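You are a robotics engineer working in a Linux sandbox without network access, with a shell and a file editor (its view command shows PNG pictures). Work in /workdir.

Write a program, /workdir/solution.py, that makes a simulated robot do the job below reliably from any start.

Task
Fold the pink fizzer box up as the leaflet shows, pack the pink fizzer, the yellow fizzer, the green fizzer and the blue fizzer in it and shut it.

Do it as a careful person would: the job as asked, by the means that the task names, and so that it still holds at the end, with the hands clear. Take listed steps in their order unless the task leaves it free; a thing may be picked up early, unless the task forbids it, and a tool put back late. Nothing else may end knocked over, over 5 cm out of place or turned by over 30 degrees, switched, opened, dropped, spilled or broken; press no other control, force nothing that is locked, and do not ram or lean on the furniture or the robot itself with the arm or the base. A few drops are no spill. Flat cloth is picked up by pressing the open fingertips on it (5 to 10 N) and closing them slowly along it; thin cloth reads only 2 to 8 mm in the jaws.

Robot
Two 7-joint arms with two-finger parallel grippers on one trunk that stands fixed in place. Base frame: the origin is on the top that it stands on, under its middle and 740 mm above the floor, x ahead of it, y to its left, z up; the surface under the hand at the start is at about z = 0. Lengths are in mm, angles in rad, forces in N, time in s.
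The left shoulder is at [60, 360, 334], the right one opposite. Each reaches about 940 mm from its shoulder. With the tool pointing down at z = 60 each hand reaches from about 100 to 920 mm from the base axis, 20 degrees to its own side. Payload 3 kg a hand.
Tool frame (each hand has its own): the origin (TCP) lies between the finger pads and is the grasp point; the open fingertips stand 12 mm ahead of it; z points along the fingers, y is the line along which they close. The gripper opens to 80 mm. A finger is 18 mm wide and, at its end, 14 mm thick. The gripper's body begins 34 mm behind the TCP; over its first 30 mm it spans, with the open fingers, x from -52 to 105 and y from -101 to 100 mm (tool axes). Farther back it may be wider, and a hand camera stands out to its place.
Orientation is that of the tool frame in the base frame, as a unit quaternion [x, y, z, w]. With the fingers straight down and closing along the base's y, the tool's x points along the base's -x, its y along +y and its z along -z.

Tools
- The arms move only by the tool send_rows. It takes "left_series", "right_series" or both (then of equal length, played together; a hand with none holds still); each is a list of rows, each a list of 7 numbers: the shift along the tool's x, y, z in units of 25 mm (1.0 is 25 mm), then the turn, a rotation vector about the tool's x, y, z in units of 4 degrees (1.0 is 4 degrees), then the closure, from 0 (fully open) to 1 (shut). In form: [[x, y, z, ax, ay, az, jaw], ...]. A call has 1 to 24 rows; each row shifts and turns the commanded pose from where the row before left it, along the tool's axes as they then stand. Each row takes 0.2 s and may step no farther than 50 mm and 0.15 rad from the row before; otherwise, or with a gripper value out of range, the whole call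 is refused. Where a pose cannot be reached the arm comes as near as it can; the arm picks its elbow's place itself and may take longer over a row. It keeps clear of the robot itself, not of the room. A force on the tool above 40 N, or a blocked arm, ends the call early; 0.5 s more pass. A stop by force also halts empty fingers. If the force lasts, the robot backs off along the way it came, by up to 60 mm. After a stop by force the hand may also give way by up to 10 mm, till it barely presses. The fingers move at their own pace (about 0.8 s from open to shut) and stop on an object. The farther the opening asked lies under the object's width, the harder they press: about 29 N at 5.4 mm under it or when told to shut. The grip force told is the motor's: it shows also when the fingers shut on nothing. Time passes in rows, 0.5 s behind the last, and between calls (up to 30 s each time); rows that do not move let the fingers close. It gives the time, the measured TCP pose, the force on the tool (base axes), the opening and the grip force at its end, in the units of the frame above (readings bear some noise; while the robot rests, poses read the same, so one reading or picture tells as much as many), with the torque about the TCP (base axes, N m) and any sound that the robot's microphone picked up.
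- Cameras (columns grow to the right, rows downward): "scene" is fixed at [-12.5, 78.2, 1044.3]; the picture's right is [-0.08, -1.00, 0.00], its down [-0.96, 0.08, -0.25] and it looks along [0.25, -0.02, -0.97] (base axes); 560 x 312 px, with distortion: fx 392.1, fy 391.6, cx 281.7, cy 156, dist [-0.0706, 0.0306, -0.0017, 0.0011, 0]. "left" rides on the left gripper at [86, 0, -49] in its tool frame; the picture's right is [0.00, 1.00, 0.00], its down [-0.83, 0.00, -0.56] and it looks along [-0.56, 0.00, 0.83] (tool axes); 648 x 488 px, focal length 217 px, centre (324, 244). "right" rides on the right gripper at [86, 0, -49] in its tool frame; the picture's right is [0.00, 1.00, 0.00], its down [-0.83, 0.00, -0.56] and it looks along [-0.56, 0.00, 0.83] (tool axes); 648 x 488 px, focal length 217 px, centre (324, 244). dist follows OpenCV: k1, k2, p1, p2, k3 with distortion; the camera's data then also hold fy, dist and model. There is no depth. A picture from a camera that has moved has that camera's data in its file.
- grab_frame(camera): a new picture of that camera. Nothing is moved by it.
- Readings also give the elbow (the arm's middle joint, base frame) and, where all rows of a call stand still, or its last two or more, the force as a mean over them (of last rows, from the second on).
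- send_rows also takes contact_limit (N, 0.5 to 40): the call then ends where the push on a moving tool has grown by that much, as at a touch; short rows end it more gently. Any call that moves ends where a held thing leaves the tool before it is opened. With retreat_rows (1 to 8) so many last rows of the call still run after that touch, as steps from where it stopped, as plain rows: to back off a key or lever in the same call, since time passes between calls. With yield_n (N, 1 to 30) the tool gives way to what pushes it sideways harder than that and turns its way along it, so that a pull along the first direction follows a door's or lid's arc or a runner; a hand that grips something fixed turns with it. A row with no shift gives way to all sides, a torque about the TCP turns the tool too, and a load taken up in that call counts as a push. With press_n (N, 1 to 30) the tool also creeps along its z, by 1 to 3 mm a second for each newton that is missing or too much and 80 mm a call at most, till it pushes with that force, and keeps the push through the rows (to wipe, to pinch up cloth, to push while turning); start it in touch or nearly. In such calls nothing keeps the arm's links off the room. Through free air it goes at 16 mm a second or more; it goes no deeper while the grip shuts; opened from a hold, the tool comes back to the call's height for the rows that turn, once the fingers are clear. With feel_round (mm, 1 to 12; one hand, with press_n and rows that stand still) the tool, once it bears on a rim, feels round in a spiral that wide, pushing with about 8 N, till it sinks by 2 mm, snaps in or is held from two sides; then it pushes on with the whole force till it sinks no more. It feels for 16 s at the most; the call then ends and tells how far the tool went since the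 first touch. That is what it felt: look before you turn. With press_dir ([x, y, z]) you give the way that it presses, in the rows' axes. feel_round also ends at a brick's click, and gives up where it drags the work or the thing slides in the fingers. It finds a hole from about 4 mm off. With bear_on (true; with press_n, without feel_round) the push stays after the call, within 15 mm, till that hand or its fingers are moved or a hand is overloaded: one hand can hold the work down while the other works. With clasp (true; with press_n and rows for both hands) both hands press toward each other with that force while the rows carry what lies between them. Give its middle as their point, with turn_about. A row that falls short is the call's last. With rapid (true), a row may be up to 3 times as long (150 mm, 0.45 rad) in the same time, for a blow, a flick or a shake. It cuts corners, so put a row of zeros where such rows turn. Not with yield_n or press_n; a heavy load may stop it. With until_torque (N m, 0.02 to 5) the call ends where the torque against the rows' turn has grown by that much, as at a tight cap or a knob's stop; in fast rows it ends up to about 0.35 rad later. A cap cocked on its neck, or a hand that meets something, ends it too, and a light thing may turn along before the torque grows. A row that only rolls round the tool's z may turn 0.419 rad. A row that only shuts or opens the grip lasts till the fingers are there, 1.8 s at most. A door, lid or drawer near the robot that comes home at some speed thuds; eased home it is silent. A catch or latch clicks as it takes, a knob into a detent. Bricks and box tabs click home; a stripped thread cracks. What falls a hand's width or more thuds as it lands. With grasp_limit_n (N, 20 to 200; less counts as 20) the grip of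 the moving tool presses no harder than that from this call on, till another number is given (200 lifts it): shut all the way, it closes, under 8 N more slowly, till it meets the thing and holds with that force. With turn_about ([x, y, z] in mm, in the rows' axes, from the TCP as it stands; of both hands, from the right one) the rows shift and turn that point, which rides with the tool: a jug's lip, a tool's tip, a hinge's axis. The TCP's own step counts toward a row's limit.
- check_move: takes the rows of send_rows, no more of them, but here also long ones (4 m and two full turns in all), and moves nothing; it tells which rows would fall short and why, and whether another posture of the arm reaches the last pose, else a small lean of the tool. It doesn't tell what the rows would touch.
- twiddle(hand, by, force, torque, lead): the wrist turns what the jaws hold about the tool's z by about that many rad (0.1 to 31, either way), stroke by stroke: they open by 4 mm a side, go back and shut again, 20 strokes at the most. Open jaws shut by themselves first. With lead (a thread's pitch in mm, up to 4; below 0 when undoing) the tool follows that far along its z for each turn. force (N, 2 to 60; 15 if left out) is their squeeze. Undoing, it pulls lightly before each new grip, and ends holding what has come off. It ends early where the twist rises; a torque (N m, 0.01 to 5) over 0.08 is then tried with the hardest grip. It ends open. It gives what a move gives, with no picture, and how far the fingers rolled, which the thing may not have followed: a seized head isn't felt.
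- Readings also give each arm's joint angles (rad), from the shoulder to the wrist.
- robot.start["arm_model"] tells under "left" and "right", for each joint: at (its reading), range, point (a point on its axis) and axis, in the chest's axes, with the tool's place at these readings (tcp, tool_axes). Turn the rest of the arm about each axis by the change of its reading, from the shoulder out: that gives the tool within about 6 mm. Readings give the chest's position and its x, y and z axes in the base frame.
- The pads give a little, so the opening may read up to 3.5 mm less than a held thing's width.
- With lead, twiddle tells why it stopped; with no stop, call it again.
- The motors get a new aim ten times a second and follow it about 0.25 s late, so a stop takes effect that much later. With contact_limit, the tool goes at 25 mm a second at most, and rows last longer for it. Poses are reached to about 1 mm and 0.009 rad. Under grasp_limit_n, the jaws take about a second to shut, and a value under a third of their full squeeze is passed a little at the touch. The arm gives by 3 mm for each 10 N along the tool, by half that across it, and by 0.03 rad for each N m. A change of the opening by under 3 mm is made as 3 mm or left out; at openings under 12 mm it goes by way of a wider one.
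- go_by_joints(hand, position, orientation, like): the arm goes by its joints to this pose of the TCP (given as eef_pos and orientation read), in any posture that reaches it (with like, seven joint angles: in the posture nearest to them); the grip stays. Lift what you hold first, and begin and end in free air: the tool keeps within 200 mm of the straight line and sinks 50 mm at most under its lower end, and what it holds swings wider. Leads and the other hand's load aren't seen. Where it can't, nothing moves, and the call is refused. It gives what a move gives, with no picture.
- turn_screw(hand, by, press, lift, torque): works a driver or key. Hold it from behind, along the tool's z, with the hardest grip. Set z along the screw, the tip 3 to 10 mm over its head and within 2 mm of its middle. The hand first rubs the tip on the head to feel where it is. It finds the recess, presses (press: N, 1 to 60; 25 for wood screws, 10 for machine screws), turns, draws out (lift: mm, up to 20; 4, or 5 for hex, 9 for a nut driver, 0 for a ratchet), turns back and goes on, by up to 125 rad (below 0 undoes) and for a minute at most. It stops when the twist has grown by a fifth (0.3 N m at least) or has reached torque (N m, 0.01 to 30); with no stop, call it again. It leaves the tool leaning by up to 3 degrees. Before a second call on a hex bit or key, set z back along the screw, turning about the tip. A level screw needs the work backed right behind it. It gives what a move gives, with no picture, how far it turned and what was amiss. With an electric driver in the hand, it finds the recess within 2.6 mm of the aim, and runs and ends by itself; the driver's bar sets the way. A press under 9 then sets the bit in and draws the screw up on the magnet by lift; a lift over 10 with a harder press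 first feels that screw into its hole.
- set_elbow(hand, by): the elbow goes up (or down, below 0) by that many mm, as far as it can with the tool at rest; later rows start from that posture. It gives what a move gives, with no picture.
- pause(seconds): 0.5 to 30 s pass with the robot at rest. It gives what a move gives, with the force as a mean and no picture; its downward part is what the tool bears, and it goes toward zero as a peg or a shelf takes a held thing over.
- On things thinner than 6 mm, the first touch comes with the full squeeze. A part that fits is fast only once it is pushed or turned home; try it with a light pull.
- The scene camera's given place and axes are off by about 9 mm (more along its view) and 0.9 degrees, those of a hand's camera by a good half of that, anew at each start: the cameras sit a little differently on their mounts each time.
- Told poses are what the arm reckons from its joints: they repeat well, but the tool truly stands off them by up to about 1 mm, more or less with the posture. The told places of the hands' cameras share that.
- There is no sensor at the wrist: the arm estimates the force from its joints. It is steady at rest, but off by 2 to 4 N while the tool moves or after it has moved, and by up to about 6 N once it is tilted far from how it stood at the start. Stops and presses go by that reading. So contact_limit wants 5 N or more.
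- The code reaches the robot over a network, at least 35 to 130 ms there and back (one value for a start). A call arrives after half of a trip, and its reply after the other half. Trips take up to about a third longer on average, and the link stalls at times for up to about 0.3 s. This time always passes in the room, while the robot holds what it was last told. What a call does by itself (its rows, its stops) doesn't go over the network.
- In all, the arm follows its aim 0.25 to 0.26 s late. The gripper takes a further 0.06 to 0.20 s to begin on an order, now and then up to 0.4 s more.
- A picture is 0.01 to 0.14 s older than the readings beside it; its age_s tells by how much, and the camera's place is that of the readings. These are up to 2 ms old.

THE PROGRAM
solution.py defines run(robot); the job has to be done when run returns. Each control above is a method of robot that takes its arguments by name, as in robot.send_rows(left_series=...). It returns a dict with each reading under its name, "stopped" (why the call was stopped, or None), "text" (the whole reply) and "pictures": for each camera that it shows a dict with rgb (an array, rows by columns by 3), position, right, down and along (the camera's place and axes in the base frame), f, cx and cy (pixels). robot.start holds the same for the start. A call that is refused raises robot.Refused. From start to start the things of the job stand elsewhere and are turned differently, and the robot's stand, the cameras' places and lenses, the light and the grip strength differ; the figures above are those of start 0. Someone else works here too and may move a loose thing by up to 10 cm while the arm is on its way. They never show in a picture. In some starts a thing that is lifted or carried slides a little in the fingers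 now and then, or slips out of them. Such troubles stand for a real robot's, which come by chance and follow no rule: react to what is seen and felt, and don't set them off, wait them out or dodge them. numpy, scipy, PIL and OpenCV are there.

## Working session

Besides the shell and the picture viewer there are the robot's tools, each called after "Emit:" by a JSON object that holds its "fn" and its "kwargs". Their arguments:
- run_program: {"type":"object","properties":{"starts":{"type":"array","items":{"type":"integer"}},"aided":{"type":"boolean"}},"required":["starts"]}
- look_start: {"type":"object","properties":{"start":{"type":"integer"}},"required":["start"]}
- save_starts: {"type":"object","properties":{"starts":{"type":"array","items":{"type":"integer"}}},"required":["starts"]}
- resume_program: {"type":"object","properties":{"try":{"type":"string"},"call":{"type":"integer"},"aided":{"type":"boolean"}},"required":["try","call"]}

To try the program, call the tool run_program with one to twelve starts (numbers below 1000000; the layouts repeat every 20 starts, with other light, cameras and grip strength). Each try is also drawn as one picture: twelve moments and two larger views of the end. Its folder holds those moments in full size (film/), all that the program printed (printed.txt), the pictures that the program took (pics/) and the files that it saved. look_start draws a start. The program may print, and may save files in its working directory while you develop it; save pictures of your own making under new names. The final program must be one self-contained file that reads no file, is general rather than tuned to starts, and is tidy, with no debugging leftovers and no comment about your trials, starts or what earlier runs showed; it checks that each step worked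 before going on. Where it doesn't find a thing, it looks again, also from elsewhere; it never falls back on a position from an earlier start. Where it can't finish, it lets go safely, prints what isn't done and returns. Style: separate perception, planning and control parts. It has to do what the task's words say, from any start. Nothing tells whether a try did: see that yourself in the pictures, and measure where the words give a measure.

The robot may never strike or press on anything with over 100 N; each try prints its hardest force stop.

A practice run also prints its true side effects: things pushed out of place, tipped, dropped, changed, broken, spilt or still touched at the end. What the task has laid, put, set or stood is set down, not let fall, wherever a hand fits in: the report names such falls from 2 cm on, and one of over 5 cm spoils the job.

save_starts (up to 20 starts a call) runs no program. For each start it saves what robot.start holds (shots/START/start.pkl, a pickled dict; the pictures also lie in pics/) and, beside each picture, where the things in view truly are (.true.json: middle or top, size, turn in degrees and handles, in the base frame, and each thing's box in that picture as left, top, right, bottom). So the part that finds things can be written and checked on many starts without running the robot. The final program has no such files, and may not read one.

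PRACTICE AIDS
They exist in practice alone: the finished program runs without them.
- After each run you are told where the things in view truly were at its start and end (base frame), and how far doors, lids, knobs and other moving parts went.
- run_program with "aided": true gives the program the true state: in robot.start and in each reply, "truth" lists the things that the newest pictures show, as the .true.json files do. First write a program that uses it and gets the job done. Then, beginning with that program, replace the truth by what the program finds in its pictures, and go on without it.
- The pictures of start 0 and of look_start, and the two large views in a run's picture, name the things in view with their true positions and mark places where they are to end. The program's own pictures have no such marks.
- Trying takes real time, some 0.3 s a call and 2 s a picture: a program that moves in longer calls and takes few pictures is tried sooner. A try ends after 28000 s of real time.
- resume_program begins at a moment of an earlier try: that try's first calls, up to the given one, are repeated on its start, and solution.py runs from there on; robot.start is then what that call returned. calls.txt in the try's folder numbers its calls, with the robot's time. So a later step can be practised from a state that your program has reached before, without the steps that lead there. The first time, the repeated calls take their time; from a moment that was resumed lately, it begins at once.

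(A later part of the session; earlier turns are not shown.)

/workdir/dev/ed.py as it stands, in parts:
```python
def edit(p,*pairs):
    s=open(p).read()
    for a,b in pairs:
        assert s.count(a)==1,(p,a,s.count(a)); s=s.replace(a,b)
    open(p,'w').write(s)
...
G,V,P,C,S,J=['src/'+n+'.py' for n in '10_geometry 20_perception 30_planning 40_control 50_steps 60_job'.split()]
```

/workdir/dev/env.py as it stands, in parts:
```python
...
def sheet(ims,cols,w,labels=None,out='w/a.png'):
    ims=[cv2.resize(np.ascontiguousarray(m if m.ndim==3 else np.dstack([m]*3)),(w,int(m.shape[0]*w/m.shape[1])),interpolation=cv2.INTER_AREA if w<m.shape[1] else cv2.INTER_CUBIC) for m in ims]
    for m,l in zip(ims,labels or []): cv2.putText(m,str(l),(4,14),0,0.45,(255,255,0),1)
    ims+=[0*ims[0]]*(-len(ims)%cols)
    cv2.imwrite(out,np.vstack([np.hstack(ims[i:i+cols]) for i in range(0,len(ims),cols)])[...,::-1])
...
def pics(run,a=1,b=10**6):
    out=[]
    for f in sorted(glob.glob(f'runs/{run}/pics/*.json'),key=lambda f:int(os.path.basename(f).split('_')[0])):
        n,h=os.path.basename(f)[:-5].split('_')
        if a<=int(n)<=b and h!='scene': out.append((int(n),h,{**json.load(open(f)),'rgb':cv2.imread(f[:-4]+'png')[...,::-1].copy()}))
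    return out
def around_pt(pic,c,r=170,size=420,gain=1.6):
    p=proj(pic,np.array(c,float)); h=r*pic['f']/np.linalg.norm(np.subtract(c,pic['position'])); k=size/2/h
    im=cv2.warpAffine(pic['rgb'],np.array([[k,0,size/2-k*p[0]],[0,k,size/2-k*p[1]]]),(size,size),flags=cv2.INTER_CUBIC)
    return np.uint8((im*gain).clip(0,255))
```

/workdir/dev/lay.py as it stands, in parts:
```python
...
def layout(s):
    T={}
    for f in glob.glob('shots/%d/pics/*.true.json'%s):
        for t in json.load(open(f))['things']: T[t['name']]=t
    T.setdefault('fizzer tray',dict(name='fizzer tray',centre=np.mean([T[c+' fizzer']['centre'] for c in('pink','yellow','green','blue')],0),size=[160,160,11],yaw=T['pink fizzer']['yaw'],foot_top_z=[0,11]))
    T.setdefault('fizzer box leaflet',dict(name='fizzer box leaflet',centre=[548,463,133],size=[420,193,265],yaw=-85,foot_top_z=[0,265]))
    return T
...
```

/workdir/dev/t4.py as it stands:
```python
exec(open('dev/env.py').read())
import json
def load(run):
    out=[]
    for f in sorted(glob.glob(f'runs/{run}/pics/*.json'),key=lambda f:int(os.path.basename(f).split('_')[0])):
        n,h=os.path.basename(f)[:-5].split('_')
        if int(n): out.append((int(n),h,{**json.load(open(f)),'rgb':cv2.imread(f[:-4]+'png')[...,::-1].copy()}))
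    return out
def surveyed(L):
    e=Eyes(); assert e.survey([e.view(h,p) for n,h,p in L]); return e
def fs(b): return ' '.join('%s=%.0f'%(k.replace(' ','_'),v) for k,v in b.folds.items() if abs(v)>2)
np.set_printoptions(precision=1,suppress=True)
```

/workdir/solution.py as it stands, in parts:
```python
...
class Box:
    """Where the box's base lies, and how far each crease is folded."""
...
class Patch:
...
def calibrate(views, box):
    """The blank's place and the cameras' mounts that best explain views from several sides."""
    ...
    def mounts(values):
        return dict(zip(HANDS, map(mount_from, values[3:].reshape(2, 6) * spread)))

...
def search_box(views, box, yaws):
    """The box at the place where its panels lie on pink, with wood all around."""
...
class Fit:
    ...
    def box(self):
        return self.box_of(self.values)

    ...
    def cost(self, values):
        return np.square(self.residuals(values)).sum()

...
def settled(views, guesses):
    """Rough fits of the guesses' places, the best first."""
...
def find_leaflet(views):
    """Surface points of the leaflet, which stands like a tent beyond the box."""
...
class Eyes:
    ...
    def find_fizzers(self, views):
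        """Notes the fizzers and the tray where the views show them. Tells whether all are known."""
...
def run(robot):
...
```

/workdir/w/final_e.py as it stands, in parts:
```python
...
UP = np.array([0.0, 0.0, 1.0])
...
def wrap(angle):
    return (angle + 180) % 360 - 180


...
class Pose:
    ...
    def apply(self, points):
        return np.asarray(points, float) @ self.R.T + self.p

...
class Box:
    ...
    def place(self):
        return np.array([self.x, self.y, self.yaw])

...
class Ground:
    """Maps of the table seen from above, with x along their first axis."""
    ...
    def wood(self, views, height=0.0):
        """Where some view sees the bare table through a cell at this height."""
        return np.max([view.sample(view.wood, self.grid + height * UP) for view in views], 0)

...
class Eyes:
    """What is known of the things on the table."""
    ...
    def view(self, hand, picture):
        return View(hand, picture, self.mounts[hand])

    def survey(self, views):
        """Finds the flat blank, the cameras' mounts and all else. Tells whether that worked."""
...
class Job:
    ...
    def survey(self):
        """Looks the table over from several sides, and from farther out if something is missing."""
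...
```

```bash
cd /workdir && sed -n '672,860p' solution.py
```

```text
TINTS = {"pink": (0.24, 0.28), "yellow": (-0.14, 0.48), "green": (-0.22, -0.05), "blue": (-0.03, -0.4)}


def find_fizzer(views, colour, grid, weights):
    """The point of a grid where a round top of this colour stands out most, and by how much.

    A view counts only where it looks down steeply; elsewhere the top can't be told from the side.
    """
    scores = []
    for view in views:
        steep = np.linalg.norm(grid - view.camera.p, axis=2) < 1.6 * (view.camera.p - grid)[..., 2]
        unlike = ((view.pink - TINTS[colour][0]) / 0.11) ** 2 + ((view.warm - TINTS[colour][1]) / 0.27) ** 2
        likeness, light = (view.sample(np.float32(image), grid, np.nan)
                           for image in (1 / (1 + unlike**2), view.rgb.mean(2) + 6))
        top, cell = np.log(light * (0.2 + likeness)), grid[1, 0, 0] - grid[0, 0, 0]

        def around(image, radius):
            return np.array([np.roll(image, shift, (0, 1))
                             for shift in np.rint(ring(0, radius / cell)[:, :2]).astype(int)])

        rim = np.nan_to_num(around(top, FIZZER_RADIUS - 3) - around(top, FIZZER_RADIUS + 2))
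        filled = np.nan_to_num(around(likeness, 13)).mean(0)
        score = np.tanh(rim / 0.15).mean(0) * (filled / 0.7).clip(0, 1) + 0.1 * rim.clip(-1, 1).mean(0)
        scores.append(score * steep)
    score = blurred(np.max(scores, 0), 0.7) * weights
    return grid.reshape(-1, 3)[score.argmax()], score.max()


def find_tray(views, near):
    """Points of the tray's rim, or none."""
    ground = Ground(4)
    edge = np.array([point for a in np.linspace(-1, 1, 29) for b in (-1, 1) for point in ((a, b, 0), (b, a, 0))])
    wood, straight = ground.wood(views, 9), edge[12:-12:3]
    place, score = ground.match([(1 - wood, 76 * straight), (wood, 85 * straight)], range(0, 90, 3),
                                -1.0 * (np.linalg.norm(ground.grid - near, axis=2) > 160))
    return on_table(*place).apply(78 * edge + 11 * UP) if score > 0.8 else None


def find_leaflet(views):
    """Surface points of the leaflet, which stands like a tent beyond the box."""
    length, depth, height = LEAFLET
    ground = Ground(5)
    wood = ground.wood(views)
    paper = np.max([view.sample(view.rgb.mean(2) / view.rgb.mean() * view.other, ground.grid + 30 * UP)
                    for view in views], 0).clip(0, 1.2)

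    def outline(outward):
        return ([(-outward, y) for y in np.linspace(10 - length / 2, length / 2 - 10, 12)]
                + [(x, side * (length / 2 + outward)) for x in range(10, 100, 20) for side in (1, -1)])

    place, score = ground.match([(wood, outline(6)), (1 - wood, outline(-6)), (paper, outline(-11)[:12])],
                                range(-60, 61, 2))
    points = [(x * depth, y * length, height * (1 - abs(2 * x - 1)))
              for x in np.linspace(0, 1, 41) for y in np.linspace(-0.51, 0.51, 30)]
    return on_table(*place).apply(points) if score > 0.8 else None


def find_clutter(views, things, blank):
    """Surface points of the wall behind the table, and of what lies beside the known things or on the blank."""
    ground = Ground(6)
    wood = cv2.morphologyEx(np.uint8(ground.wood(views) > 0.5), cv2.MORPH_OPEN, disc(2))
    labels = ndimage.label(wood)[0]
    wood = np.uint8(labels == 1 + np.bincount(labels.ravel())[1:].argmax())
    table = cv2.erode(cv2.fillConvexPoly(0 * wood, cv2.convexHull(cv2.findNonZero(wood)), 1), disc(3))
    things, blank = (ndimage.binary_fill_holes(cKDTree(points[:, :2]).query(ground.grid[..., :2])[0] < 19)
                     for points in (things, blank))
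    covered = np.min([view.sample(view.other, ground.grid, 1) for view in views], 0) > 0
    taken = np.uint8(table & (1 - wood) & ~things & (covered | ~blank) & (ground.grid[..., 0] > 170))
    depth = ndimage.distance_transform_edt(cv2.morphologyEx(taken, cv2.MORPH_OPEN, disc(2))) * ground.cell
    heaps = (ground.grid + np.minimum(10 + depth, 60)[..., None] * UP)[depth > 0]
    far = np.percentile((ground.grid[..., 0] * wood).max(0)[wood.any(0)], 75)
    return np.vstack([heaps, list(itertools.product([far], range(-700, 800, 25), range(0, 600, 25)))])


class Eyes:
    """What is known of the things on the table."""

    def __init__(self):
        self.mounts = dict.fromkeys(HANDS, Pose())
        self.box = self.tray_rim = self.fixed = None
        self.fizzers = {}
        self.unsure = set(COLOURS)      # the fizzers that have to be seen again

    @property
    def obstacles(self):
        tray = np.linspace(self.tray_rim, self.tray_rim.mean(0), 5, endpoint=False)
        loose = [ring(centre, FIZZER_RADIUS) for centre in self.fizzers.values() if not self.box.holds(centre)]
        return np.vstack([self.fixed, *tray, *loose])

    def view(self, hand, picture):
        return View(hand, picture, self.mounts[hand])

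    def survey(self, views):
        """Finds the flat blank, the cameras' mounts and all else. Tells whether that worked."""
        guesses = [search_box(views, Box(0, 0, 0), range(yaw, yaw + 180, 4)) for yaw in (90, 270)]
        box = settled(views, guesses)[0].box
        if agreement(views, box) < 0.4:
            return False
        self.box, self.mounts = calibrate(views, box)
        self.fixed = find_leaflet(views)
        if self.fixed is None or agreement(views, self.box) < 0.8 or not self.find_fizzers(views):
            return False
        self.fixed = np.vstack([self.fixed, find_clutter(views, self.obstacles, self.box.edge_points(6))])
        return True

    def find_box(self, views, expected):
        """The box, which may be as expected, as it was or elsewhere, and how sure that is."""
        guesses = [expected, self.box]
        guesses += [search_box(views, box, box.yaw + np.arange(-72, 73, 4)) for box in guesses]
        box = fit_box(views, guesses)
        return box, agreement(views, box)

    def box_has_stayed(self, views):
        box = settled(views, [self.box])[0].box
        return apart(box.place, self.box.place) < 7 and agreement(views, box) > 0.6

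    def sight(self, views, colour):
        """Notes a fizzer's centre if the views show it, on this side of the leaflet and the clutter.

        Less evidence will do near the place where it is thought to lie, most of all off the pink card.
        """
        grid = Ground(2).grid[80:380, 150:750] + (CARD + FIZZER_HEIGHT) * UP
        room = cKDTree(self.fixed[:, :2]).query(grid[..., :2], distance_upper_bound=15)[0] > 15
        weights = 1.0 * np.logical_and.accumulate(room)
        if colour in self.fizzers:
            centre = self.fizzers[colour]
            weights[np.linalg.norm(grid - centre, axis=2) < 18] = (
                1.17 if colour == "pink" and self.box.holds(centre) else 1.35)
        top, score = find_fizzer(views, colour, grid, weights)
        if score > 0.92:
            self.fizzers[colour] = top - FIZZER_HEIGHT / 2 * UP
            self.unsure.discard(colour)

    def find_fizzers(self, views):
        """Notes the fizzers and the tray where the views show them. Tells whether all are known."""
        for colour in COLOURS:
            self.sight(views, colour)
        waiting = [centre for centre in self.fizzers.values() if not self.box.holds(centre)]
        rim = find_tray(views, np.median(waiting, 0)) if waiting else None
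        self.tray_rim = self.tray_rim if rim is None else rim
        return not self.unsure and self.tray_rim is not None

    def move_box(self, box):
        """Takes the box to be there now, with all that was in it."""
        for colour, centre in self.fizzers.items():
            if self.box.holds(centre):
                self.fizzers[colour] = (box.frame @ self.box.frame.inverse()).apply(centre)
        self.box = box


# ======================================================================================
# Planning: which hand does what and in which posture, and where the box should lie
# ======================================================================================

TRAVEL_HEIGHT = 250.0
WATCH = {"left": tool_at((350, 130, TRAVEL_HEIGHT), 90, -15),
         "right": tool_at((400, -220, TRAVEL_HEIGHT), -90, -15)}
SURVEY = [{hand: tool_at((x, y * side - 20, 340), camera * side, -18) for hand, side in OWN_SIDE.items()}
          for x, y, camera in ((400, 230, 180), (380, 190, 90), (410, 200, 10))]
ASIDE = {hand: tool_at((330, 330 * side, 400), 90 * side) for hand, side in OWN_SIDE.items()}
AWAY = {hand: tool_at((340, 640 * side, 400), 90 * side) for hand, side in OWN_SIDE.items()}

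# Until the table has been seen, its far part counts as taken up to the leaflet's height.
UNSEEN = [(x, y, z) for y in range(-700, 800, 25) for x in range(500, 701, 25)
          for z in np.arange(LEAFLET[2], 600 if x == 700 else 270, 25)]


class Trouble(Exception):
    """A step could not be planned or did not go as planned."""


def manners(spins=(0, 180), leans=(0,)):
    """Ways of holding the hand, turned and leant about its fingertips, that do the same work."""
    return [Pose((0, 0, TIP - 6.5 * abs(sind(lean))), turn(UP, spin) @ turn((0, 1, 0), lean))
            @ Pose((0, 0, -TIP)) for spin in spins for lean in leans]


def held(pose, manner):
    return (pose @ manner).opened(pose.width)


def entry_over(hand, pose, alone):
    """Where a hand travels to before it comes down to a pose: above it, and away from the shoulders."""
    x, y, z = pose.p * (1, OWN_SIDE[hand], 1)
    if z >= TRAVEL_HEIGHT:
        return pose
    inward = np.clip(255 - np.hypot(x - 60, y + 360), 25, 75) * OWN_SIDE[hand]
    return pose.raised_to(TRAVEL_HEIGHT).moved(alone * np.clip(280 - x, 0, 90), inward)
```

```bash
cd /workdir && cat > w/s200.py <<'E'
exec(open('dev/t4.py').read())
L=load('128_start200')
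_ff=find_fizzer
def find_fizzer(views,colour,grid,weights):
    r=_ff(views,colour,grid,weights); print('  fizzer',colour,r[0],round(float(r[1]),3)); return r
_m=Ground.match
def m(s,*a,**k):
    r=_m(s,*a,**k); print('  match',s.cell,np.array(r[0]),round(float(r[1]),3)); return r
Ground.match=m
_ag=agreement
def agreement(v,b):
    r=_ag(v,b); print('  agree',np.array(b.place),round(r,3)); return r
e=Eyes(); V=[]
for n,h,p in L:
    V.append(e.view(h,p))
    if len(V) in (8,10,12): print(len(V),e.survey(V))
sheet([p['rgb'] for n,h,p in L],4,400,[f'{n}{h}' for n,h,p in L])
E
python3 w/s200.py
```

```text
  match 8 [172. -30. 230.] 0.753
  match 8 [ 260. -110.  410.] 0.731
  agree [ 261.4 -109.4  408.2] 0.324
8 False
  match 8 [172. -30. 230.] 0.749
  match 8 [ 260. -110.  410.] 0.728
  agree [ 261.6 -110.9  408.2] 0.322
10 False
  match 8 [172. -30. 230.] 0.739
  match 8 [ 260. -110.  410.] 0.714
  agree [ 260.4 -112.5  407.3] 0.348
12 False
```

View /workdir/w/a.png

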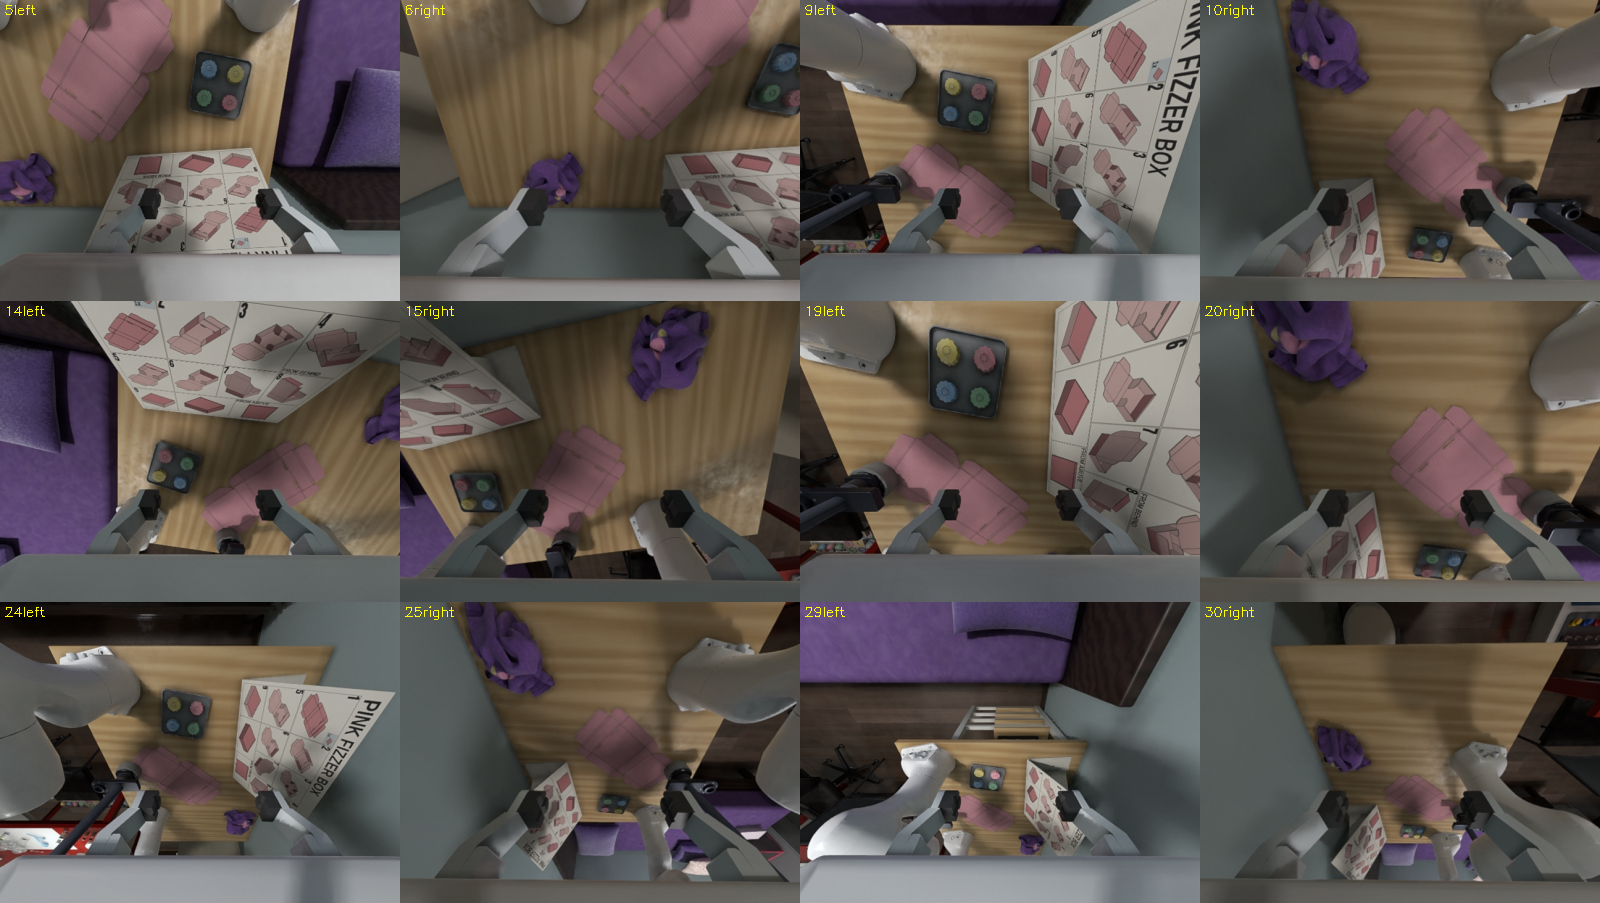

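```bash
cd /workdir && sed -n 482,526p solution.py && cat > w/sall.py <<'E'
exec(open('dev/t4.py').read())
from multiprocessing import Pool
_ff=find_fizzer; _m=Ground.match; LOG=[]
def find_fizzer(views,colour,grid,weights):
    r=_ff(views,colour,grid,weights); LOG.append('%s%.2f'%(colour[0],r[1])); return r
def m(s,*a,**k):
    r=_m(s,*a,**k)
    if s.cell!=8: LOG.append('%s%.2f'%({5:'L',4:'T'}[s.cell],r[1]))
    return r
Ground.match=m
def one(run):
    LOG.clear()
    L=pics(run,1,21)[:8]; e=Eyes(); views=[e.view(h,p) for n,h,p in L]
    guesses = [search_box(views, Box(0, 0, 0), range(yaw, yaw + 180, 4)) for yaw in (90, 270)]
    S=settled(views, guesses); box=S[0].box; ratio=S[1].cost(S[1].values)/S[0].cost(S[0].values)
    a0=agreement(views,box); e.box,e.mounts=calibrate(views,box); a1=agreement(views,e.box)
    e.fixed=find_leaflet(views)
    ok=e.fixed is not None and e.find_fizzers(views)
    mt=' '.join('%.0fmm/%.1f'%(np.linalg.norm(m.p),np.degrees(np.linalg.norm(Rotation.from_matrix(m.R).as_rotvec()))) for m in e.mounts.values())
    return '%s r%.1f pre%.2f post%.2f %s %s %s %s'%(run[9:],ratio,a0,a1,np.array(e.box.place).round().astype(int),mt,' '.join(LOG),'' if ok else 'NO')
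R=[os.path.basename(d) for r in ('128','127','126','120','116') for d in sorted(glob.glob(f'runs/{r}_*'))]
with Pool(2) as p:
    for s in p.imap(one,R): print(s,flush=True)
E
timeout 570 python3 w/sall.py
```

```text
def misfit(patches, box):
    faces = Patch.faces(box)
    return np.concatenate([patch.misfit(faces) for patch in patches])


def descend(residuals, values, steps, rounds):
    """Gauss-Newton descent with differences over these steps."""
    errors = residuals(values)
    for sign in (-1) ** np.arange(rounds):
        slopes = np.array([sign * (residuals(values + sign * step) - errors) for step in np.diag(steps)])
        move = -steps * np.linalg.solve(slopes @ slopes.T + 0.01 * np.eye(len(steps)), slopes @ errors)
        trials = [(values + part * move, residuals(values + part * move)) for part in (0.5, 1, 2, 4)]
        values, errors = min([(values, errors)] + trials, key=lambda trial: trial[1] @ trial[1])
    return values


def calibrate(views, box):
    """The blank's place and the cameras' mounts that best explain views from several sides."""
    spread, points, sights = np.array([3.0] * 3 + [0.35] * 3), box.edge_points(20), []
    for view in views:
        def unlike(error):
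            view.camera = view.told @ mount_from(error)
            return np.r_[misfit([patch], box), np.float32(0.1 * error / spread)]

        error = 0 * spread
        for grain in (5, 1.5):
            patch = Patch(view, [box], grain)
            error = descend(unlike, error, 0.3 * grain * spread * (1, 1, 2, 1, 1, 2), 5)
        unlike(error)
        seen = points[view.sample(view.other, points[None], 1)[0] == 0]
        sights.append((view, box.frame.inverse().apply(seen), view.project(seen)))

    def mounts(values):
        return dict(zip(HANDS, map(mount_from, values[3:].reshape(2, 6) * spread)))

    def offsets(values):
        for view in views:
            view.camera = view.told @ mounts(values)[view.hand]
        return np.concatenate([values[3:]] + [(view.project(on_table(*values[:3]).apply(seen)) - pixels).ravel()
                                              for view, seen, pixels in sights])

    values = least_squares(offsets, np.r_[box.place, np.zeros(12)]).x
    offsets(values)
    return box.placed(values[:3]), mounts(values)

186 r2.1 pre0.69 post1.00 [233 -74 157] 13mm/0.6 6mm/0.7 L0.92 p1.09 y1.09 g1.06 b1.06 T0.95 
190 r1.6 pre0.66 post1.00 [318 -69 226] 6mm/0.4 13mm/0.5 L0.93 p1.09 y1.09 g1.08 b1.09 T0.98 
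191 r2.6 pre0.79 post1.00 [261   2 206] 9mm/0.8 3mm/0.5 L0.92 p1.09 y1.09 g1.09 b1.09 T0.99 
196 r2.3 pre0.70 post1.00 [ 297 -111  172] 3mm/0.6 4mm/1.3 L0.94 p1.09 y1.09 g1.08 b1.04 T0.93 
197 r2.1 pre0.84 post1.00 [ 323 -127  110] 7mm/0.3 7mm/0.7 L0.92 p1.10 y1.10 g1.09 b1.06 T0.99 
199 r2.7 pre0.77 post1.00 [261  40 178] 5mm/0.4 6mm/0.7 L0.95 p1.09 y1.09 g1.09 b1.08 T0.97 
200 r1.1 pre0.32 post1.00 [ 265 -109  408] 17mm/0.1 11mm/0.5 L0.91 p1.09 y1.08 g1.07 b1.06 T0.94 
201 r2.2 pre0.92 post1.00 [ 313 -117  385] 3mm/0.6 9mm/0.2 L0.92 p1.08 y1.09 g1.08 b1.07 T0.94 
202 r1.6 pre0.65 post1.00 [315 -41 234] 5mm/1.2 4mm/0.5 L0.93 p1.10 y1.10 g1.09 b1.02 T0.83 
205 r1.6 pre0.64 post1.00 [275 -84 243] 6mm/0.5 3mm/0.2 L0.91 p1.08 y1.09 g1.08 b1.05 T0.91 
208 r2.1 pre0.76 post1.00 [352 -74 193] 4mm/0.4 13mm/0.3 L0.93 p1.09 y1.09 g1.09 b1.08 T0.97 
213 r2.3 pre0.76 post1.00 [326 -59 172] 11mm/0.7 3mm/0.4 L0.94 p1.10 y1.09 g1.09 b1.06 T0.85 
180 r2.0 pre0.78 post0.97 [ 264 -109  408] 4mm/0.6 4mm/0.5 L0.90 p1.09 y1.06 g1.07 b1.09 T0.98 
183 r1.7 pre0.72 post1.00 [322 -67 196] 12mm/0.6 14mm/0.7 L0.91 p1.09 y1.09 g1.06 b1.07 T0.97 
184 r3.1 pre0.94 post1.00 [ 332 -112  158] 6mm/0.3 5mm/0.1 L0.93 p1.09 y1.07 g1.08 b1.09 T0.97 
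187 r2.5 pre0.86 post1.00 [ 337 -164  172] 7mm/0.6 4mm/0.3 L0.93 p1.09 y1.09 g1.09 b1.06 T0.93 
188 r2.3 pre0.87 post1.00 [352 -73 193] 5mm/0.4 5mm/0.6 L0.92 p1.09 y1.08 g1.09 b1.09 T1.00 
189 r1.7 pre0.60 post1.00 [284 -78 140] 6mm/0.8 8mm/0.2 L0.94 p1.09 y1.10 g1.09 b1.06 T0.95 
192 r1.8 pre0.67 post1.00 [291 -33 167] 2mm/0.6 12mm/0.5 L0.93 p1.09 y1.09 g1.08 b1.09 T0.99 
194 r2.4 pre0.80 post1.00 [ 400 -108  119] 1mm/0.5 3mm/0.7 L0.91 p1.09 y1.09 g1.07 b1.06 T0.98 
195 r2.6 pre0.91 post1.00 [281 144 246] 7mm/0.2 2mm/0.5 L0.93 p1.08 y1.08 g1.08 b1.07 T0.81 
198 r2.0 pre0.81 post1.00 [ 308 -163  236] 4mm/0.5 4mm/0.2 L0.92 p1.08 y1.09 g1.08 b1.07 T0.95 
215 r1.7 pre0.66 post1.00 [282 145 246] 13mm/0.4 6mm/0.3 L0.95 p1.09 y1.09 g1.08 b1.06 T0.78 NO
218 r2.3 pre0.85 post1.00 [ 308 -163  235] 3mm/0.3 9mm/0.2 L0.92 p1.09 y1.09 g1.09 b1.06 T0.96 
166 r2.5 pre0.77 post1.00 [232 -75 157] 4mm/0.3 5mm/0.3 L0.93 p1.09 y1.09 g1.07 b1.08 T0.97 
170 r1.4 pre0.48 post1.00 [320 -70 225] 11mm/0.8 6mm/0.8 L0.93 p1.10 y1.10 g1.09 b1.07 T1.00 
171 r1.6 pre0.55 post1.00 [261   2 206] 9mm/0.8 7mm/0.9 L0.93 p1.09 y1.09 g1.08 b1.07 T0.98 
175 r2.3 pre0.87 post1.00 [281 144 246] 3mm/0.2 2mm/0.5 L0.95 p1.09 y1.09 g1.08 b1.07 T0.77 NO
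176 r2.9 pre0.79 post1.00 [ 298 -111  172] 8mm/1.0 5mm/0.2 L0.93 p1.08 y1.07 g1.08 b1.08 T0.99 
177 r2.1 pre0.82 post1.00 [ 325 -127  110] 8mm/0.1 3mm/0.5 L0.91 p1.09 y1.09 g1.09 b1.07 T0.98 
178 r1.8 pre0.79 post1.00 [ 308 -162  236] 7mm/0.6 4mm/0.3 L0.94 p1.08 y1.08 g1.09 b1.09 T0.99 
179 r3.6 pre0.89 post1.00 [261  39 178] 8mm/0.3 5mm/0.7 L0.93 p1.09 y1.10 g1.09 b1.07 T0.95 
181 r1.9 pre0.80 post1.00 [ 313 -117  385] 5mm/0.5 3mm/0.5 L0.96 p1.09 y1.10 g1.08 b1.03 T0.88 
182 r1.7 pre0.72 post1.00 [314 -42 234] 8mm/0.4 4mm/0.3 L0.93 p1.09 y1.10 g1.09 b1.07 T0.90 
185 r2.0 pre0.84 post1.00 [277 -86 243] 11mm/0.2 4mm/0.7 L0.94 p1.08 y1.09 g1.09 b1.04 T0.90 
193 r2.6 pre0.82 post1.00 [327 -58 171] 11mm/0.9 5mm/0.5 L0.93 p1.09 y1.09 g1.08 b1.06 T0.88 
160 r1.8 pre0.75 post0.99 [ 264 -110  408] 3mm/0.9 6mm/0.3 L0.93 p1.09 y1.09 g1.08 b1.07 T0.94 
161 r1.6 pre0.68 post1.00 [ 313 -117  385] 6mm/0.6 4mm/0.6 L0.93 p1.08 y1.08 g1.08 b1.08 T0.97 
162 r1.5 pre0.60 post1.00 [314 -42 234] 8mm/0.6 7mm/0.7 L0.94 p1.09 y1.10 g1.09 b1.08 T0.89 
163 r1.5 pre0.54 post1.00 [322 -66 196] 8mm/1.0 7mm/0.7 L0.93 p1.09 y1.09 g1.06 b1.06 T0.95 
164 r2.2 pre0.77 post1.00 [ 330 -111  157] 3mm/1.0 6mm/0.4 L0.94 p1.09 y1.09 g1.09 b1.09 T0.98 
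165 r2.2 pre0.85 post0.99 [274 -84 243] 8mm/0.4 5mm/0.6 L0.94 p1.08 y1.09 g1.08 b1.07 T0.95 
167 r1.7 pre0.61 post1.00 [ 334 -164  172] 5mm/0.9 12mm/0.5 L0.93 p1.09 y1.09 g1.09 b1.09 T0.98 
168 r2.5 pre0.91 post1.00 [351 -74 193] 4mm/0.7 6mm/0.6 L0.92 p1.09 y1.09 g1.09 b1.08 T0.99 
169 r1.7 pre0.62 post1.00 [285 -78 140] 12mm/0.3 8mm/0.8 L0.93 p1.09 y1.09 g1.08 b1.08 T0.94 
172 r2.4 pre0.79 post1.00 [291 -34 167] 6mm/0.2 11mm/0.2 L0.93 p1.09 y1.09 g1.08 b1.06 T0.99 
173 r2.1 pre0.70 post1.00 [326 -58 171] 5mm/0.5 5mm/0.7 L0.93 p1.09 y1.09 g1.07 b1.08 T0.94 
174 r2.2 pre0.75 post1.00 [ 399 -107  119] 14mm/0.4 5mm/0.4 L0.94 p1.09 y1.09 g1.08 b1.07 T0.95 
140 r1.6 pre0.60 post0.99 [ 264 -109  408] 18mm/0.4 4mm/1.0 L0.92 p1.09 y1.09 g1.08 b1.06 T0.96 
141 r2.0 pre0.84 post1.00 [ 314 -117  386] 8mm/0.4 6mm/0.4 L0.92 p1.08 y1.09 g1.09 b1.03 T0.88 
144 r2.1 pre0.81 post1.00 [ 332 -114  158] 15mm/0.6 4mm/0.5 L0.93 p1.09 y1.09 g1.09 b1.06 T0.99 
145 r1.6 pre0.62 post1.00 [275 -85 243] 7mm/0.2 5mm/0.9 L0.93 p1.08 y1.09 g1.09 b0.98 T0.89 
146 r2.7 pre0.78 post1.00 [232 -74 157] 6mm/0.2 4mm/0.6 L0.93 p1.09 y1.09 g1.07 b1.04 T0.92 
150 r2.1 pre0.89 post1.00 [319 -71 226] 5mm/0.4 7mm/0.8 L0.93 p1.09 y1.09 g1.09 b1.08 T1.00 
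151 r2.1 pre0.70 post1.00 [262   1 206] 6mm/0.8 9mm/0.6 L0.93 p1.10 y1.10 g1.09 b1.07 T0.96 
153 r1.9 pre0.67 post1.00 [326 -61 171] 12mm/0.4 7mm/0.6 L0.94 p1.09 y1.08 g1.07 b1.08 T0.91 
155 r2.4 pre0.91 post1.00 [284 145 246] 6mm/0.4 5mm/0.5 L0.93 p1.09 y1.09 g1.08 b1.07 T0.93 
157 r1.9 pre0.71 post1.00 [ 325 -125  110] 9mm/0.4 9mm/0.4 L0.91 p1.09 y1.09 g1.09 b1.08 T0.99 
158 r1.8 pre0.79 post1.00 [ 309 -162  236] 13mm/0.4 5mm/0.5 L0.93 p1.08 y1.08 g1.08 b1.08 T0.97 
159 r3.5 pre0.85 post1.00 [262  39 178] 4mm/0.6 4mm/0.5 L0.94 p1.09 y1.09 g1.09 b1.08 T0.98 
```

```bash
cd /workdir && cat dev/ed.py && grep -n "def survey" -A16 src/*.py | sed -n 1,22p && cat > w/tray.py <<'E'
exec(open('dev/t4.py').read())
_m=Ground.match; LOG=[]
def m(s,*a,**k):
    r=_m(s,*a,**k)
    if s.cell==4: LOG.append('%s %.2f'%(np.array(r[0]),r[1]))
    return r
Ground.match=m
ims=[]
for run in ('127_start215','126_start175','127_start195','116_start155','128_start202','128_start213'):
    LOG.clear(); L=pics(run,1,31); e=Eyes(); V=[]
    for n,h,p in L:
        V.append(e.view(h,p))
        if len(V) in (8,10,12) and e.survey(V): break
    T=layout(int(run.split('start')[1])%20)['fizzer tray']
    print(run,len(V),LOG,T['centre'],T['yaw']%90)
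    g=Ground(4); w=g.wood(V[:8],9); i,j=((np.array(T['centre'][:2])-g.LOW)//4).astype(int)
    ims.append(np.uint8(255*w[i-40:i+40,j-40:j+40][::-1,::-1]))
    ims.append(around_pt(L[0][2],T['centre'],170,400,1.3))
sheet(ims,6,250)
E
python3 w/tray.py
```

```text
def edit(p,*pairs):
    s=open(p).read()
    for a,b in pairs:
        assert s.count(a)==1,(p,a,s.count(a)); s=s.replace(a,b)
    open(p,'w').write(s)
def between(p,a,b,new):
    s=open(p).read(); i=s.index(a); j=s.index(b,i) if b else len(s); open(p,'w').write(s[:i]+new+s[j:])
G,V,P,C,S,J=['src/'+n+'.py' for n in '10_geometry 20_perception 30_planning 40_control 50_steps 60_job'.split()]
src/20_perception.py:399:    def survey(self, views):
src/20_perception.py-400-        """Finds the flat blank, the cameras' mounts and all else. Tells whether that worked."""
src/20_perception.py-401-        guesses = [search_box(views, Box(0, 0, 0), range(yaw, yaw + 180, 4)) for yaw in (90, 270)]
src/20_perception.py-402-        box = settled(views, guesses)[0].box
src/20_perception.py-403-        if agreement(views, box) < 0.4:
src/20_perception.py-404-            return False
src/20_perception.py-405-        self.box, self.mounts = calibrate(views, box)
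src/20_perception.py-406-        self.fixed = find_leaflet(views)
src/20_perception.py-407-        if self.fixed is None or agreement(views, self.box) < 0.8 or not self.find_fizzers(views):
src/20_perception.py-408-            return False
src/20_perception.py-409-        self.fixed = np.vstack([self.fixed, find_clutter(views, self.obstacles, self.box.edge_points(6))])
src/20_perception.py-410-        return True
src/20_perception.py-411-
src/20_perception.py-412-    def find_box(self, views, expected):
src/20_perception.py-413-        """The box, which may be as expected, as it was or elsewhere, and how sure that is."""
src/20_perception.py-414-        guesses = [expected, self.box]
src/20_perception.py-415-        guesses += [search_box(views, box, box.yaw + np.arange(-72, 73, 4)) for box in guesses]
--
src/60_job.py:78:    def survey(self):
src/60_job.py-79-        """Looks the table over from several sides, and from farther out if something is missing."""
src/60_job.py-80-        with suppress(Halted):
src/60_job.py-81-            self.drive.move({hand: [self.drive.aims[hand].raised_to(350)] for hand in HANDS})
127_start215 12 ['[220. 610.  57.] 0.78', '[216. 610.  54.] 0.78', '[216. 606.  54.] 0.88'] [215. 609.  13.] 55.0
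126_start175 10 ['[216. 610.  57.] 0.77', '[216. 606.  57.] 0.81'] [215. 609.  13.] 55.0
127_start195 8 ['[212. 602.  57.] 0.81'] [215. 609.  13.] 55.0
116_start155 8 ['[220. 606.  57.] 0.93'] [215. 609.  13.] 55.0
128_start202 8 ['[288. 358.  45.] 0.83'] [287.0, 360.0, 6.0] 44.0
128_start213 8 ['[288. 370.   3.] 0.85'] [292.0, 368.0, 6.0] 4.0
```

View /workdir/w/a.png

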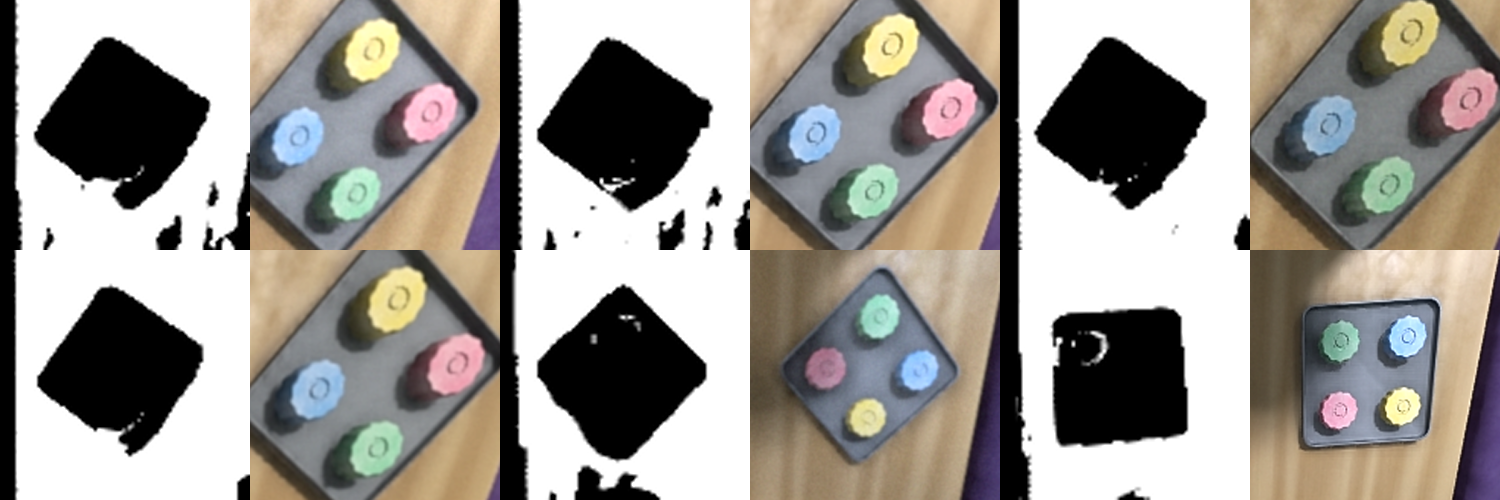

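```bash
cd /workdir && cp -r src src_128 && python3 - <<'E'
exec(open('dev/ed.py').read())
edit(V,
('''        """Finds the flat blank, the cameras' mounts and all else. Tells whether that worked."""
        guesses = [search_box(views, Box(0, 0, 0), range(yaw, yaw + 180, 4)) for yaw in (90, 270)]
        box = settled(views, guesses)[0].box
        if agreement(views, box) < 0.4:
            return False
        self.box, self.mounts = calibrate(views, box)
        self.fixed = find_leaflet(views)
        if self.fixed is None or agreement(views, self.box) < 0.8 or not self.find_fizzers(views):
            return False
''','''        """Finds the flat blank, the cameras' mounts and all else. Tells whether that worked.

        Which way round the blank lies shows only once the mounts are allowed for.
        """
        guesses = [search_box(views, Box(0, 0, 0), range(yaw, yaw + 180, 4)) for yaw in (90, 270)]
        sureness = least = 0.8
        for fit in settled(views, guesses):
            box, mounts = calibrate(views, fit.box)
            if agreement(views, box) > sureness:
                self.box, self.mounts, sureness = box, mounts, agreement(views, box)
        for view in views:
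            view.camera = view.told @ self.mounts[view.hand]
        self.fixed = find_leaflet(views)
        if sureness == least or self.fixed is None or not self.find_fizzers(views):
            return False
'''),
('''    """Points of the tray's rim, or none."""
''','''    """Points of the tray's rim, or none. Less evidence will do after looks from many sides."""
'''),
('''apply(78 * edge + 11 * UP) if score > 0.8 else None''','''apply(78 * edge + 11 * UP) if score > (0.8 if len(views) < 10 else 0.7) else None'''))
E
cat > w/sall2.py <<'E'
exec(open('dev/t4.py').read())
from multiprocessing import Pool
_c=calibrate; LOG=[]
def calibrate(v,b):
    r=_c(v,b); LOG.append('%.2f'%agreement(v,r[0])); return r
def one(run):
    LOG.clear(); L=pics(run,1,31); e=Eyes(); V=[]; ok=False
    for n,h,p in L:
        V.append(e.view(h,p))
        if len(V) in (8,10,12):
            ok=e.survey(V)
            if ok: break
    T=layout(int(run.split('start')[1])%20)['pink fizzer box']
    d=np.linalg.norm(np.array(e.box.place[:2])-T['centre'][:2]); a=abs(wrap(e.box.yaw-T['yaw']))
    return '%s:%s/%d %s e%.0f,%.0f'%(run[9:],'ok' if ok else 'NO',len(V),'|'.join(LOG[:2]),d,a)
R=[os.path.basename(d) for r in ('128','127','126','120','116') for d in sorted(glob.glob(f'runs/{r}_*'))]
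with Pool(2) as p:
    for s in p.imap(one,R): print(s,end=';  ',flush=True)
E
timeout 570 python3 w/sall2.py
```

```text
186:ok/8 1.00|0.51 e1,0;  190:ok/8 1.00|0.43 e1,0;  191:ok/8 1.00|0.42 e1,0;  196:ok/8 1.00|0.36 e1,0;  197:ok/8 1.00|0.41 e2,0;  199:ok/8 1.00|0.48 e1,0;  200:ok/8 1.00|0.47 e0,0;  201:ok/8 1.00|0.41 e0,0;  202:ok/8 1.00|0.42 e1,0;  205:ok/8 1.00|0.45 e1,0;  208:ok/8 1.00|0.42 e0,0;  213:ok/8 1.00|0.41 e1,1;  180:ok/8 0.97|0.45 e1,0;  183:ok/8 1.00|0.42 e2,0;  184:ok/8 1.00|0.36 e0,0;  187:ok/8 1.00|0.38 e0,0;  188:ok/8 1.00|0.42 e1,0;  189:ok/8 1.00|0.46 e2,0;  192:ok/8 1.00|0.47 e1,0;  194:ok/8 1.00|0.37 e0,0;  195:ok/8 1.00|0.45 e1,0;  198:ok/8 1.00|0.45 e1,0;  215:ok/10 1.00|0.44 e1,0;  218:ok/8 1.00|0.42 e1,1;  166:ok/8 1.00|0.49 e2,0;  170:ok/8 1.00|0.42 e2,1;  171:ok/8 1.00|0.39 e2,0;  175:ok/10 1.00|0.43 e1,0;  176:ok/8 1.00|0.36 e1,0;  177:ok/8 1.00|0.46 e1,0;  178:ok/8 1.00|0.42 e0,0;  179:ok/8 1.00|0.46 e0,0;  181:ok/8 1.00|0.44 e0,0;  182:ok/8 1.00|0.43 e1,0;  185:ok/8 1.00|0.45 e2,0;  193:ok/8 1.00|0.41 e1,0;  160:ok/8 0.99|0.47 e1,0;  161:ok/8 1.00|0.40 e0,0;  162:ok/8 1.00|0.40 e1,0;  163:ok/8 1.00|0.40 e1,0;  164:ok/8 1.00|0.39 e3,1;  165:ok/8 0.99|0.43 e1,0;  167:ok/8 1.00|0.39 e3,0;  168:ok/8 1.00|0.42 e1,0;  169:ok/8 1.00|0.41 e1,0;  172:ok/8 1.00|0.43 e1,0;  173:ok/8 1.00|0.41 e1,0;  174:ok/8 1.00|0.36 e1,0;  140:ok/8 0.99|0.46 e1,0;  141:ok/8 1.00|0.43 e1,1;  144:ok/8 1.00|0.34 e2,0;  145:ok/8 1.00|0.43 e1,0;  146:ok/8 1.00|0.50 e2,0;  150:ok/8 1.00|0.41 e2,0;  151:ok/8 1.00|0.39 e0,0;  153:ok/8 1.00|0.41 e2,0;  155:ok/8 1.00|0.45 e2,0;  157:ok/8 1.00|0.43 e1,0;  158:ok/8 1.00|0.45 e1,0;  159:ok/8 1.00|0.45 e1,0;  
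```

```bash
cd /workdir && sed -n '/^class Pack/,/^class Shut/p' solution.py; ls runs/128_start208/pics | grep png | tail -62 | tr '\n' ' '; echo; awk '$1>=500' runs/128_start208/calls.txt | awk '{printf "%s:%s:%s ",$1,$2,substr($4,1,4)}'
```

```text
class Pack:
    """Takes a fizzer by its rim and sets it down in the box.

    The hand leans where it doesn't reach the fizzer otherwise; the box's floor levels it again.
    """

    SLOTS = np.array([(30, 28), (-30, 28), (30, -22), (-30, -22)])
    stations = [(320, -90, 192)]
    CARRY = 80.0

    def __init__(self, eyes, colour, grasp, slot):
        self.eyes, self.colour, self.grasp, self.slot = eyes, colour, grasp, slot
        self.title = f"packing the {colour} fizzer"

    @classmethod
    def misplaced(cls, eyes):
        """The fizzers that lie in the box, but in the way of the lid or of those still to come."""
        places = {colour: eyes.box.frame.inverse().apply(centre)[:2]
                  for colour, centre in eyes.fizzers.items() if eyes.box.holds(centre)}
        return [colour for colour, place in places.items() if abs(place[0]) > 49 or not -39 < place[1] < 46
                or len(places) < len(COLOURS) and (abs(place - cls.SLOTS.mean(0)) < (17, 15)).any()]

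    @classmethod
    def choices(cls, eyes, planner, colour, spare=0):
        """In the box the fingers stand diagonally, between the other fizzers."""
        box, others = eyes.box, [centre for name, centre in eyes.fizzers.items() if name != colour]
        walls = [point * (1, 1, part) for point in box.edge_points(6) if point[2] < 50 for part in (0.3, 0.6, 1)]
        around = np.vstack([walls, box.edge_points(6)] + [ring(centre + 6 * UP, FIZZER_RADIUS) for centre in others])
        slots = np.vstack([cls.SLOTS + outward * np.sign(cls.SLOTS) for outward in (0, 4, 8, 12)])
        x, y = slots[np.minimum(cKDTree(box.frame.inverse().apply(others)[:, :2]).query(slots)[0], 47).argmax()]
        return [cls(eyes, colour, grasp, tool_at((x, y, CARD + 5), slant * np.sign(x) - 90, width=0))
                for grasp in plan_grasps(planner, eyes.fizzers[colour], around, eyes.tray_rim, spare)
                for slant in (-38, 38)[:1 + (y < 0)]]

    def outcome(self, box):
        return box

    def keys(self, box):
        """The way leads well past the shoulder and in over the front wall, clear of the raised lid."""
        place, lifted = box.frame @ self.slot, self.grasp.raised_to(self.CARRY).opened(0)
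        x, y, _ = box.frame.inverse().apply(lifted.p)
        ahead = lifted.moved(*box.frame.R[:, 1] * -max(y, 0) * (abs(x) > 80))
        ahead = ahead.moved(x=max(0, 310 - ahead.p[0]) * (abs(ahead.p[1]) > 380))
        over = place.raised_to(self.CARRY)
        return [self.grasp, lifted, ahead, ahead.toward(over, 0.4), over, place]

    def roles(self, box):
        return [Role(box.frame.inverse(), [key.raised_to(60) for key in self.keys(box)], manners([0]))]

    def play(self, box, hand):
        _, *carry, place = self.keys(box)
        origin = self.pick(hand)
        try:
            hand.go(*carry, step=20)
            hand.go(place.moved(z=24), step=12)
            if hand.touch(place.moved(z=-9)) > 16:
                hand.touch(place, 12)
            if hand.pose.p[2] > place.p[2] + 12 or not self.in_fingers(hand):
                raise Trouble(f"the {self.colour} fizzer did not get to the box's floor")
        except Trouble:
            if self.in_fingers(hand):
                with suppress(Halted):
                    hand.go(hand.aim.raised_to(self.CARRY), *carry[1::-1], origin.moved(z=24), step=20)
                hand.touch(hand.aim.moved(z=TIP - hand.aim.p[2]))
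                self.release(hand)
            raise
        self.release(hand)

    @staticmethod
    def in_fingers(hand):
        return abs(hand.pose.width - 2 * FIZZER_RADIUS) < 10

    def pick(self, hand):
        """Looks again from close by, and grips the fizzer. Returns where."""
        self.eyes.unsure.add(self.colour)
        self.eyes.sight([self.eyes.view(hand.name, hand.picture())], self.colour)
        shift = (self.eyes.fizzers[self.colour] - self.grasp.p)[:2]
        if self.colour in self.eyes.unsure or np.linalg.norm(shift) > 12:
            raise Trouble(f"the {self.colour} fizzer is no longer where it was")
        self.eyes.unsure.add(self.colour)
        grasp = self.grasp.moved(*shift)
        hand.go(grasp.moved(z=28), step=20)
        if hand.touch(grasp, 12) > 7:
            raise Trouble(f"the fingers did not get down beside the {self.colour} fizzer")
        hand.go(grasp.raised_to(hand.pose.p[2] + 0.5))
        hand.grip(0)
        if not self.in_fingers(hand):
            hand.grip(grasp.width)
            raise Trouble(f"the {self.colour} fizzer is not in the fingers")
        return hand.aim

    def release(self, hand):
        self.eyes.fizzers[self.colour] = hand.pose.p
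        hand.go(hand.pose.opened(0))
        hand.grip(51)
        hand.go(hand.aim.raised_to(self.CARRY), step=10)


class Shut:
295_left.png 296_right.png 300_left.png 301_right.png 333_left.png 334_right.png 338_right.png 351_left.png 352_right.png 356_right.png 357_left.png 377_left.png 378_right.png 383_left.png 384_right.png 418_left.png 419_right.png 423_right.png 424_left.png 438_left.png 439_right.png 443_left.png 455_left.png 456_right.png 461_right.png 462_left.png 483_left.png 484_right.png 488_right.png 500_left.png 501_right.png 506_right.png 507_left.png 512_left.png 515_left.png 526_left.png 527_right.png 532_right.png 544_left.png 545_right.png 549_right.png 565_left.png 566_right.png 570_right.png 584_left.png 585_right.png 590_right.png 604_left.png 605_right.png 609_right.png 621_left.png 622_right.png 626_right.png 640_left.png 641_right.png 646_right.png 658_left.png 659_right.png 663_right.png 664_left.png 687_left.png 688_right.png 
500:995.3:send 501:1000.6:send 502:1001.6:send 503:1002.8:send 504:1006.4:send 505:1007.1:send 506:1008.1:send 507:1010.1:send 508:1011.9:send 509:1016.6:go_b 510:1019.2:go_b 511:1019.3:grab 512:1019.4:grab 513:1027.7:go_b 514:1031.0:go_b 515:1033.0:send 516:1033.1:grab 517:1034.5:send 518:1037.8:send 519:1038.6:send 520:1040.1:send 521:1045.2:send 522:1046.3:send 523:1050.0:send 524:1050.8:send 525:1051.9:send 526:1053.9:send 527:1055.7:send 528:1059.7:go_b 529:1061.6:go_b 530:1061.7:grab 531:1061.8:grab 532:1072.5:go_b 533:1075.7:go_b 534:1077.9:send 535:1077.9:grab 536:1079.5:send 537:1082.9:send 538:1083.6:send 539:1085.3:send 540:1090.4:send 541:1091.6:send 542:1094.9:send 543:1095.7:send 544:1096.7:send 545:1098.5:send 546:1100.3:send 547:1104.4:go_b 548:1107.5:go_b 549:1107.6:grab 550:1107.7:grab 551:1117.6:go_b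 552:1120.1:go_b 553:1122.0:send 554:1122.1:grab 555:1123.6:send 556:1127.0:send 557:1127.7:send 558:1128.9:send 559:1130.3:send 560:1131.0:send 561:1132.2:send 562:1134.1:send 563:1136.7:go_b 564:1138.6:go_b 565:1138.6:grab 566:1138.7:grab 567:1147.9:go_b 568:1150.5:go_b 569:1152.5:send 570:1152.5:grab 571:1154.0:send 572:1157.3:send 573:1158.1:send 574:1159.8:send 575:1164.6:send 576:1165.8:send 577:1169.5:send 578:1170.2:send 579:1171.2:send 580:1173.2:send 581:1175.0:send 582:1179.1:go_b 583:1181.8:go_b 584:1181.8:grab 585:1181.9:grab 586:1188.6:go_b 587:1189.9:go_b 588:1191.9:send 589:1192.0:grab 590:1193.5:send 591:1194.6:send 592:1195.6:send 593:1196.6:send 594:1198.0:send 595:1199.1:send 596:1200.3:send 597:1201.3:send 598:1203.1:send 599:1204.4:go_b 600:1205.2:go_b 601:1205.3:grab 602:1205.4:grab 603:1209.7:go_b 604:1212.0:go_b 605:1214.0:send 606:1214.1:grab 607:1214.2:grab 608:1215.1:send 609:1216.9:send 610:1217.7:send 611:1223.1:send 612:1224.0:send 613:1226.6:send 614:1229.4:send 615:1232.6:send 616:1233.9:send 617:1235.1:send 618:1237.1:send 619:1238.9:send 620:1240.2:send 621:1241.4:send 622:1242.4:send 623:1251.9:paus 624:1254.3:send 625:1255.3:send 626:1257.2:send 627:1259.1:go_b 628:1261.4:go_b 629:1261.5:grab 630:1261.6:grab 
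```

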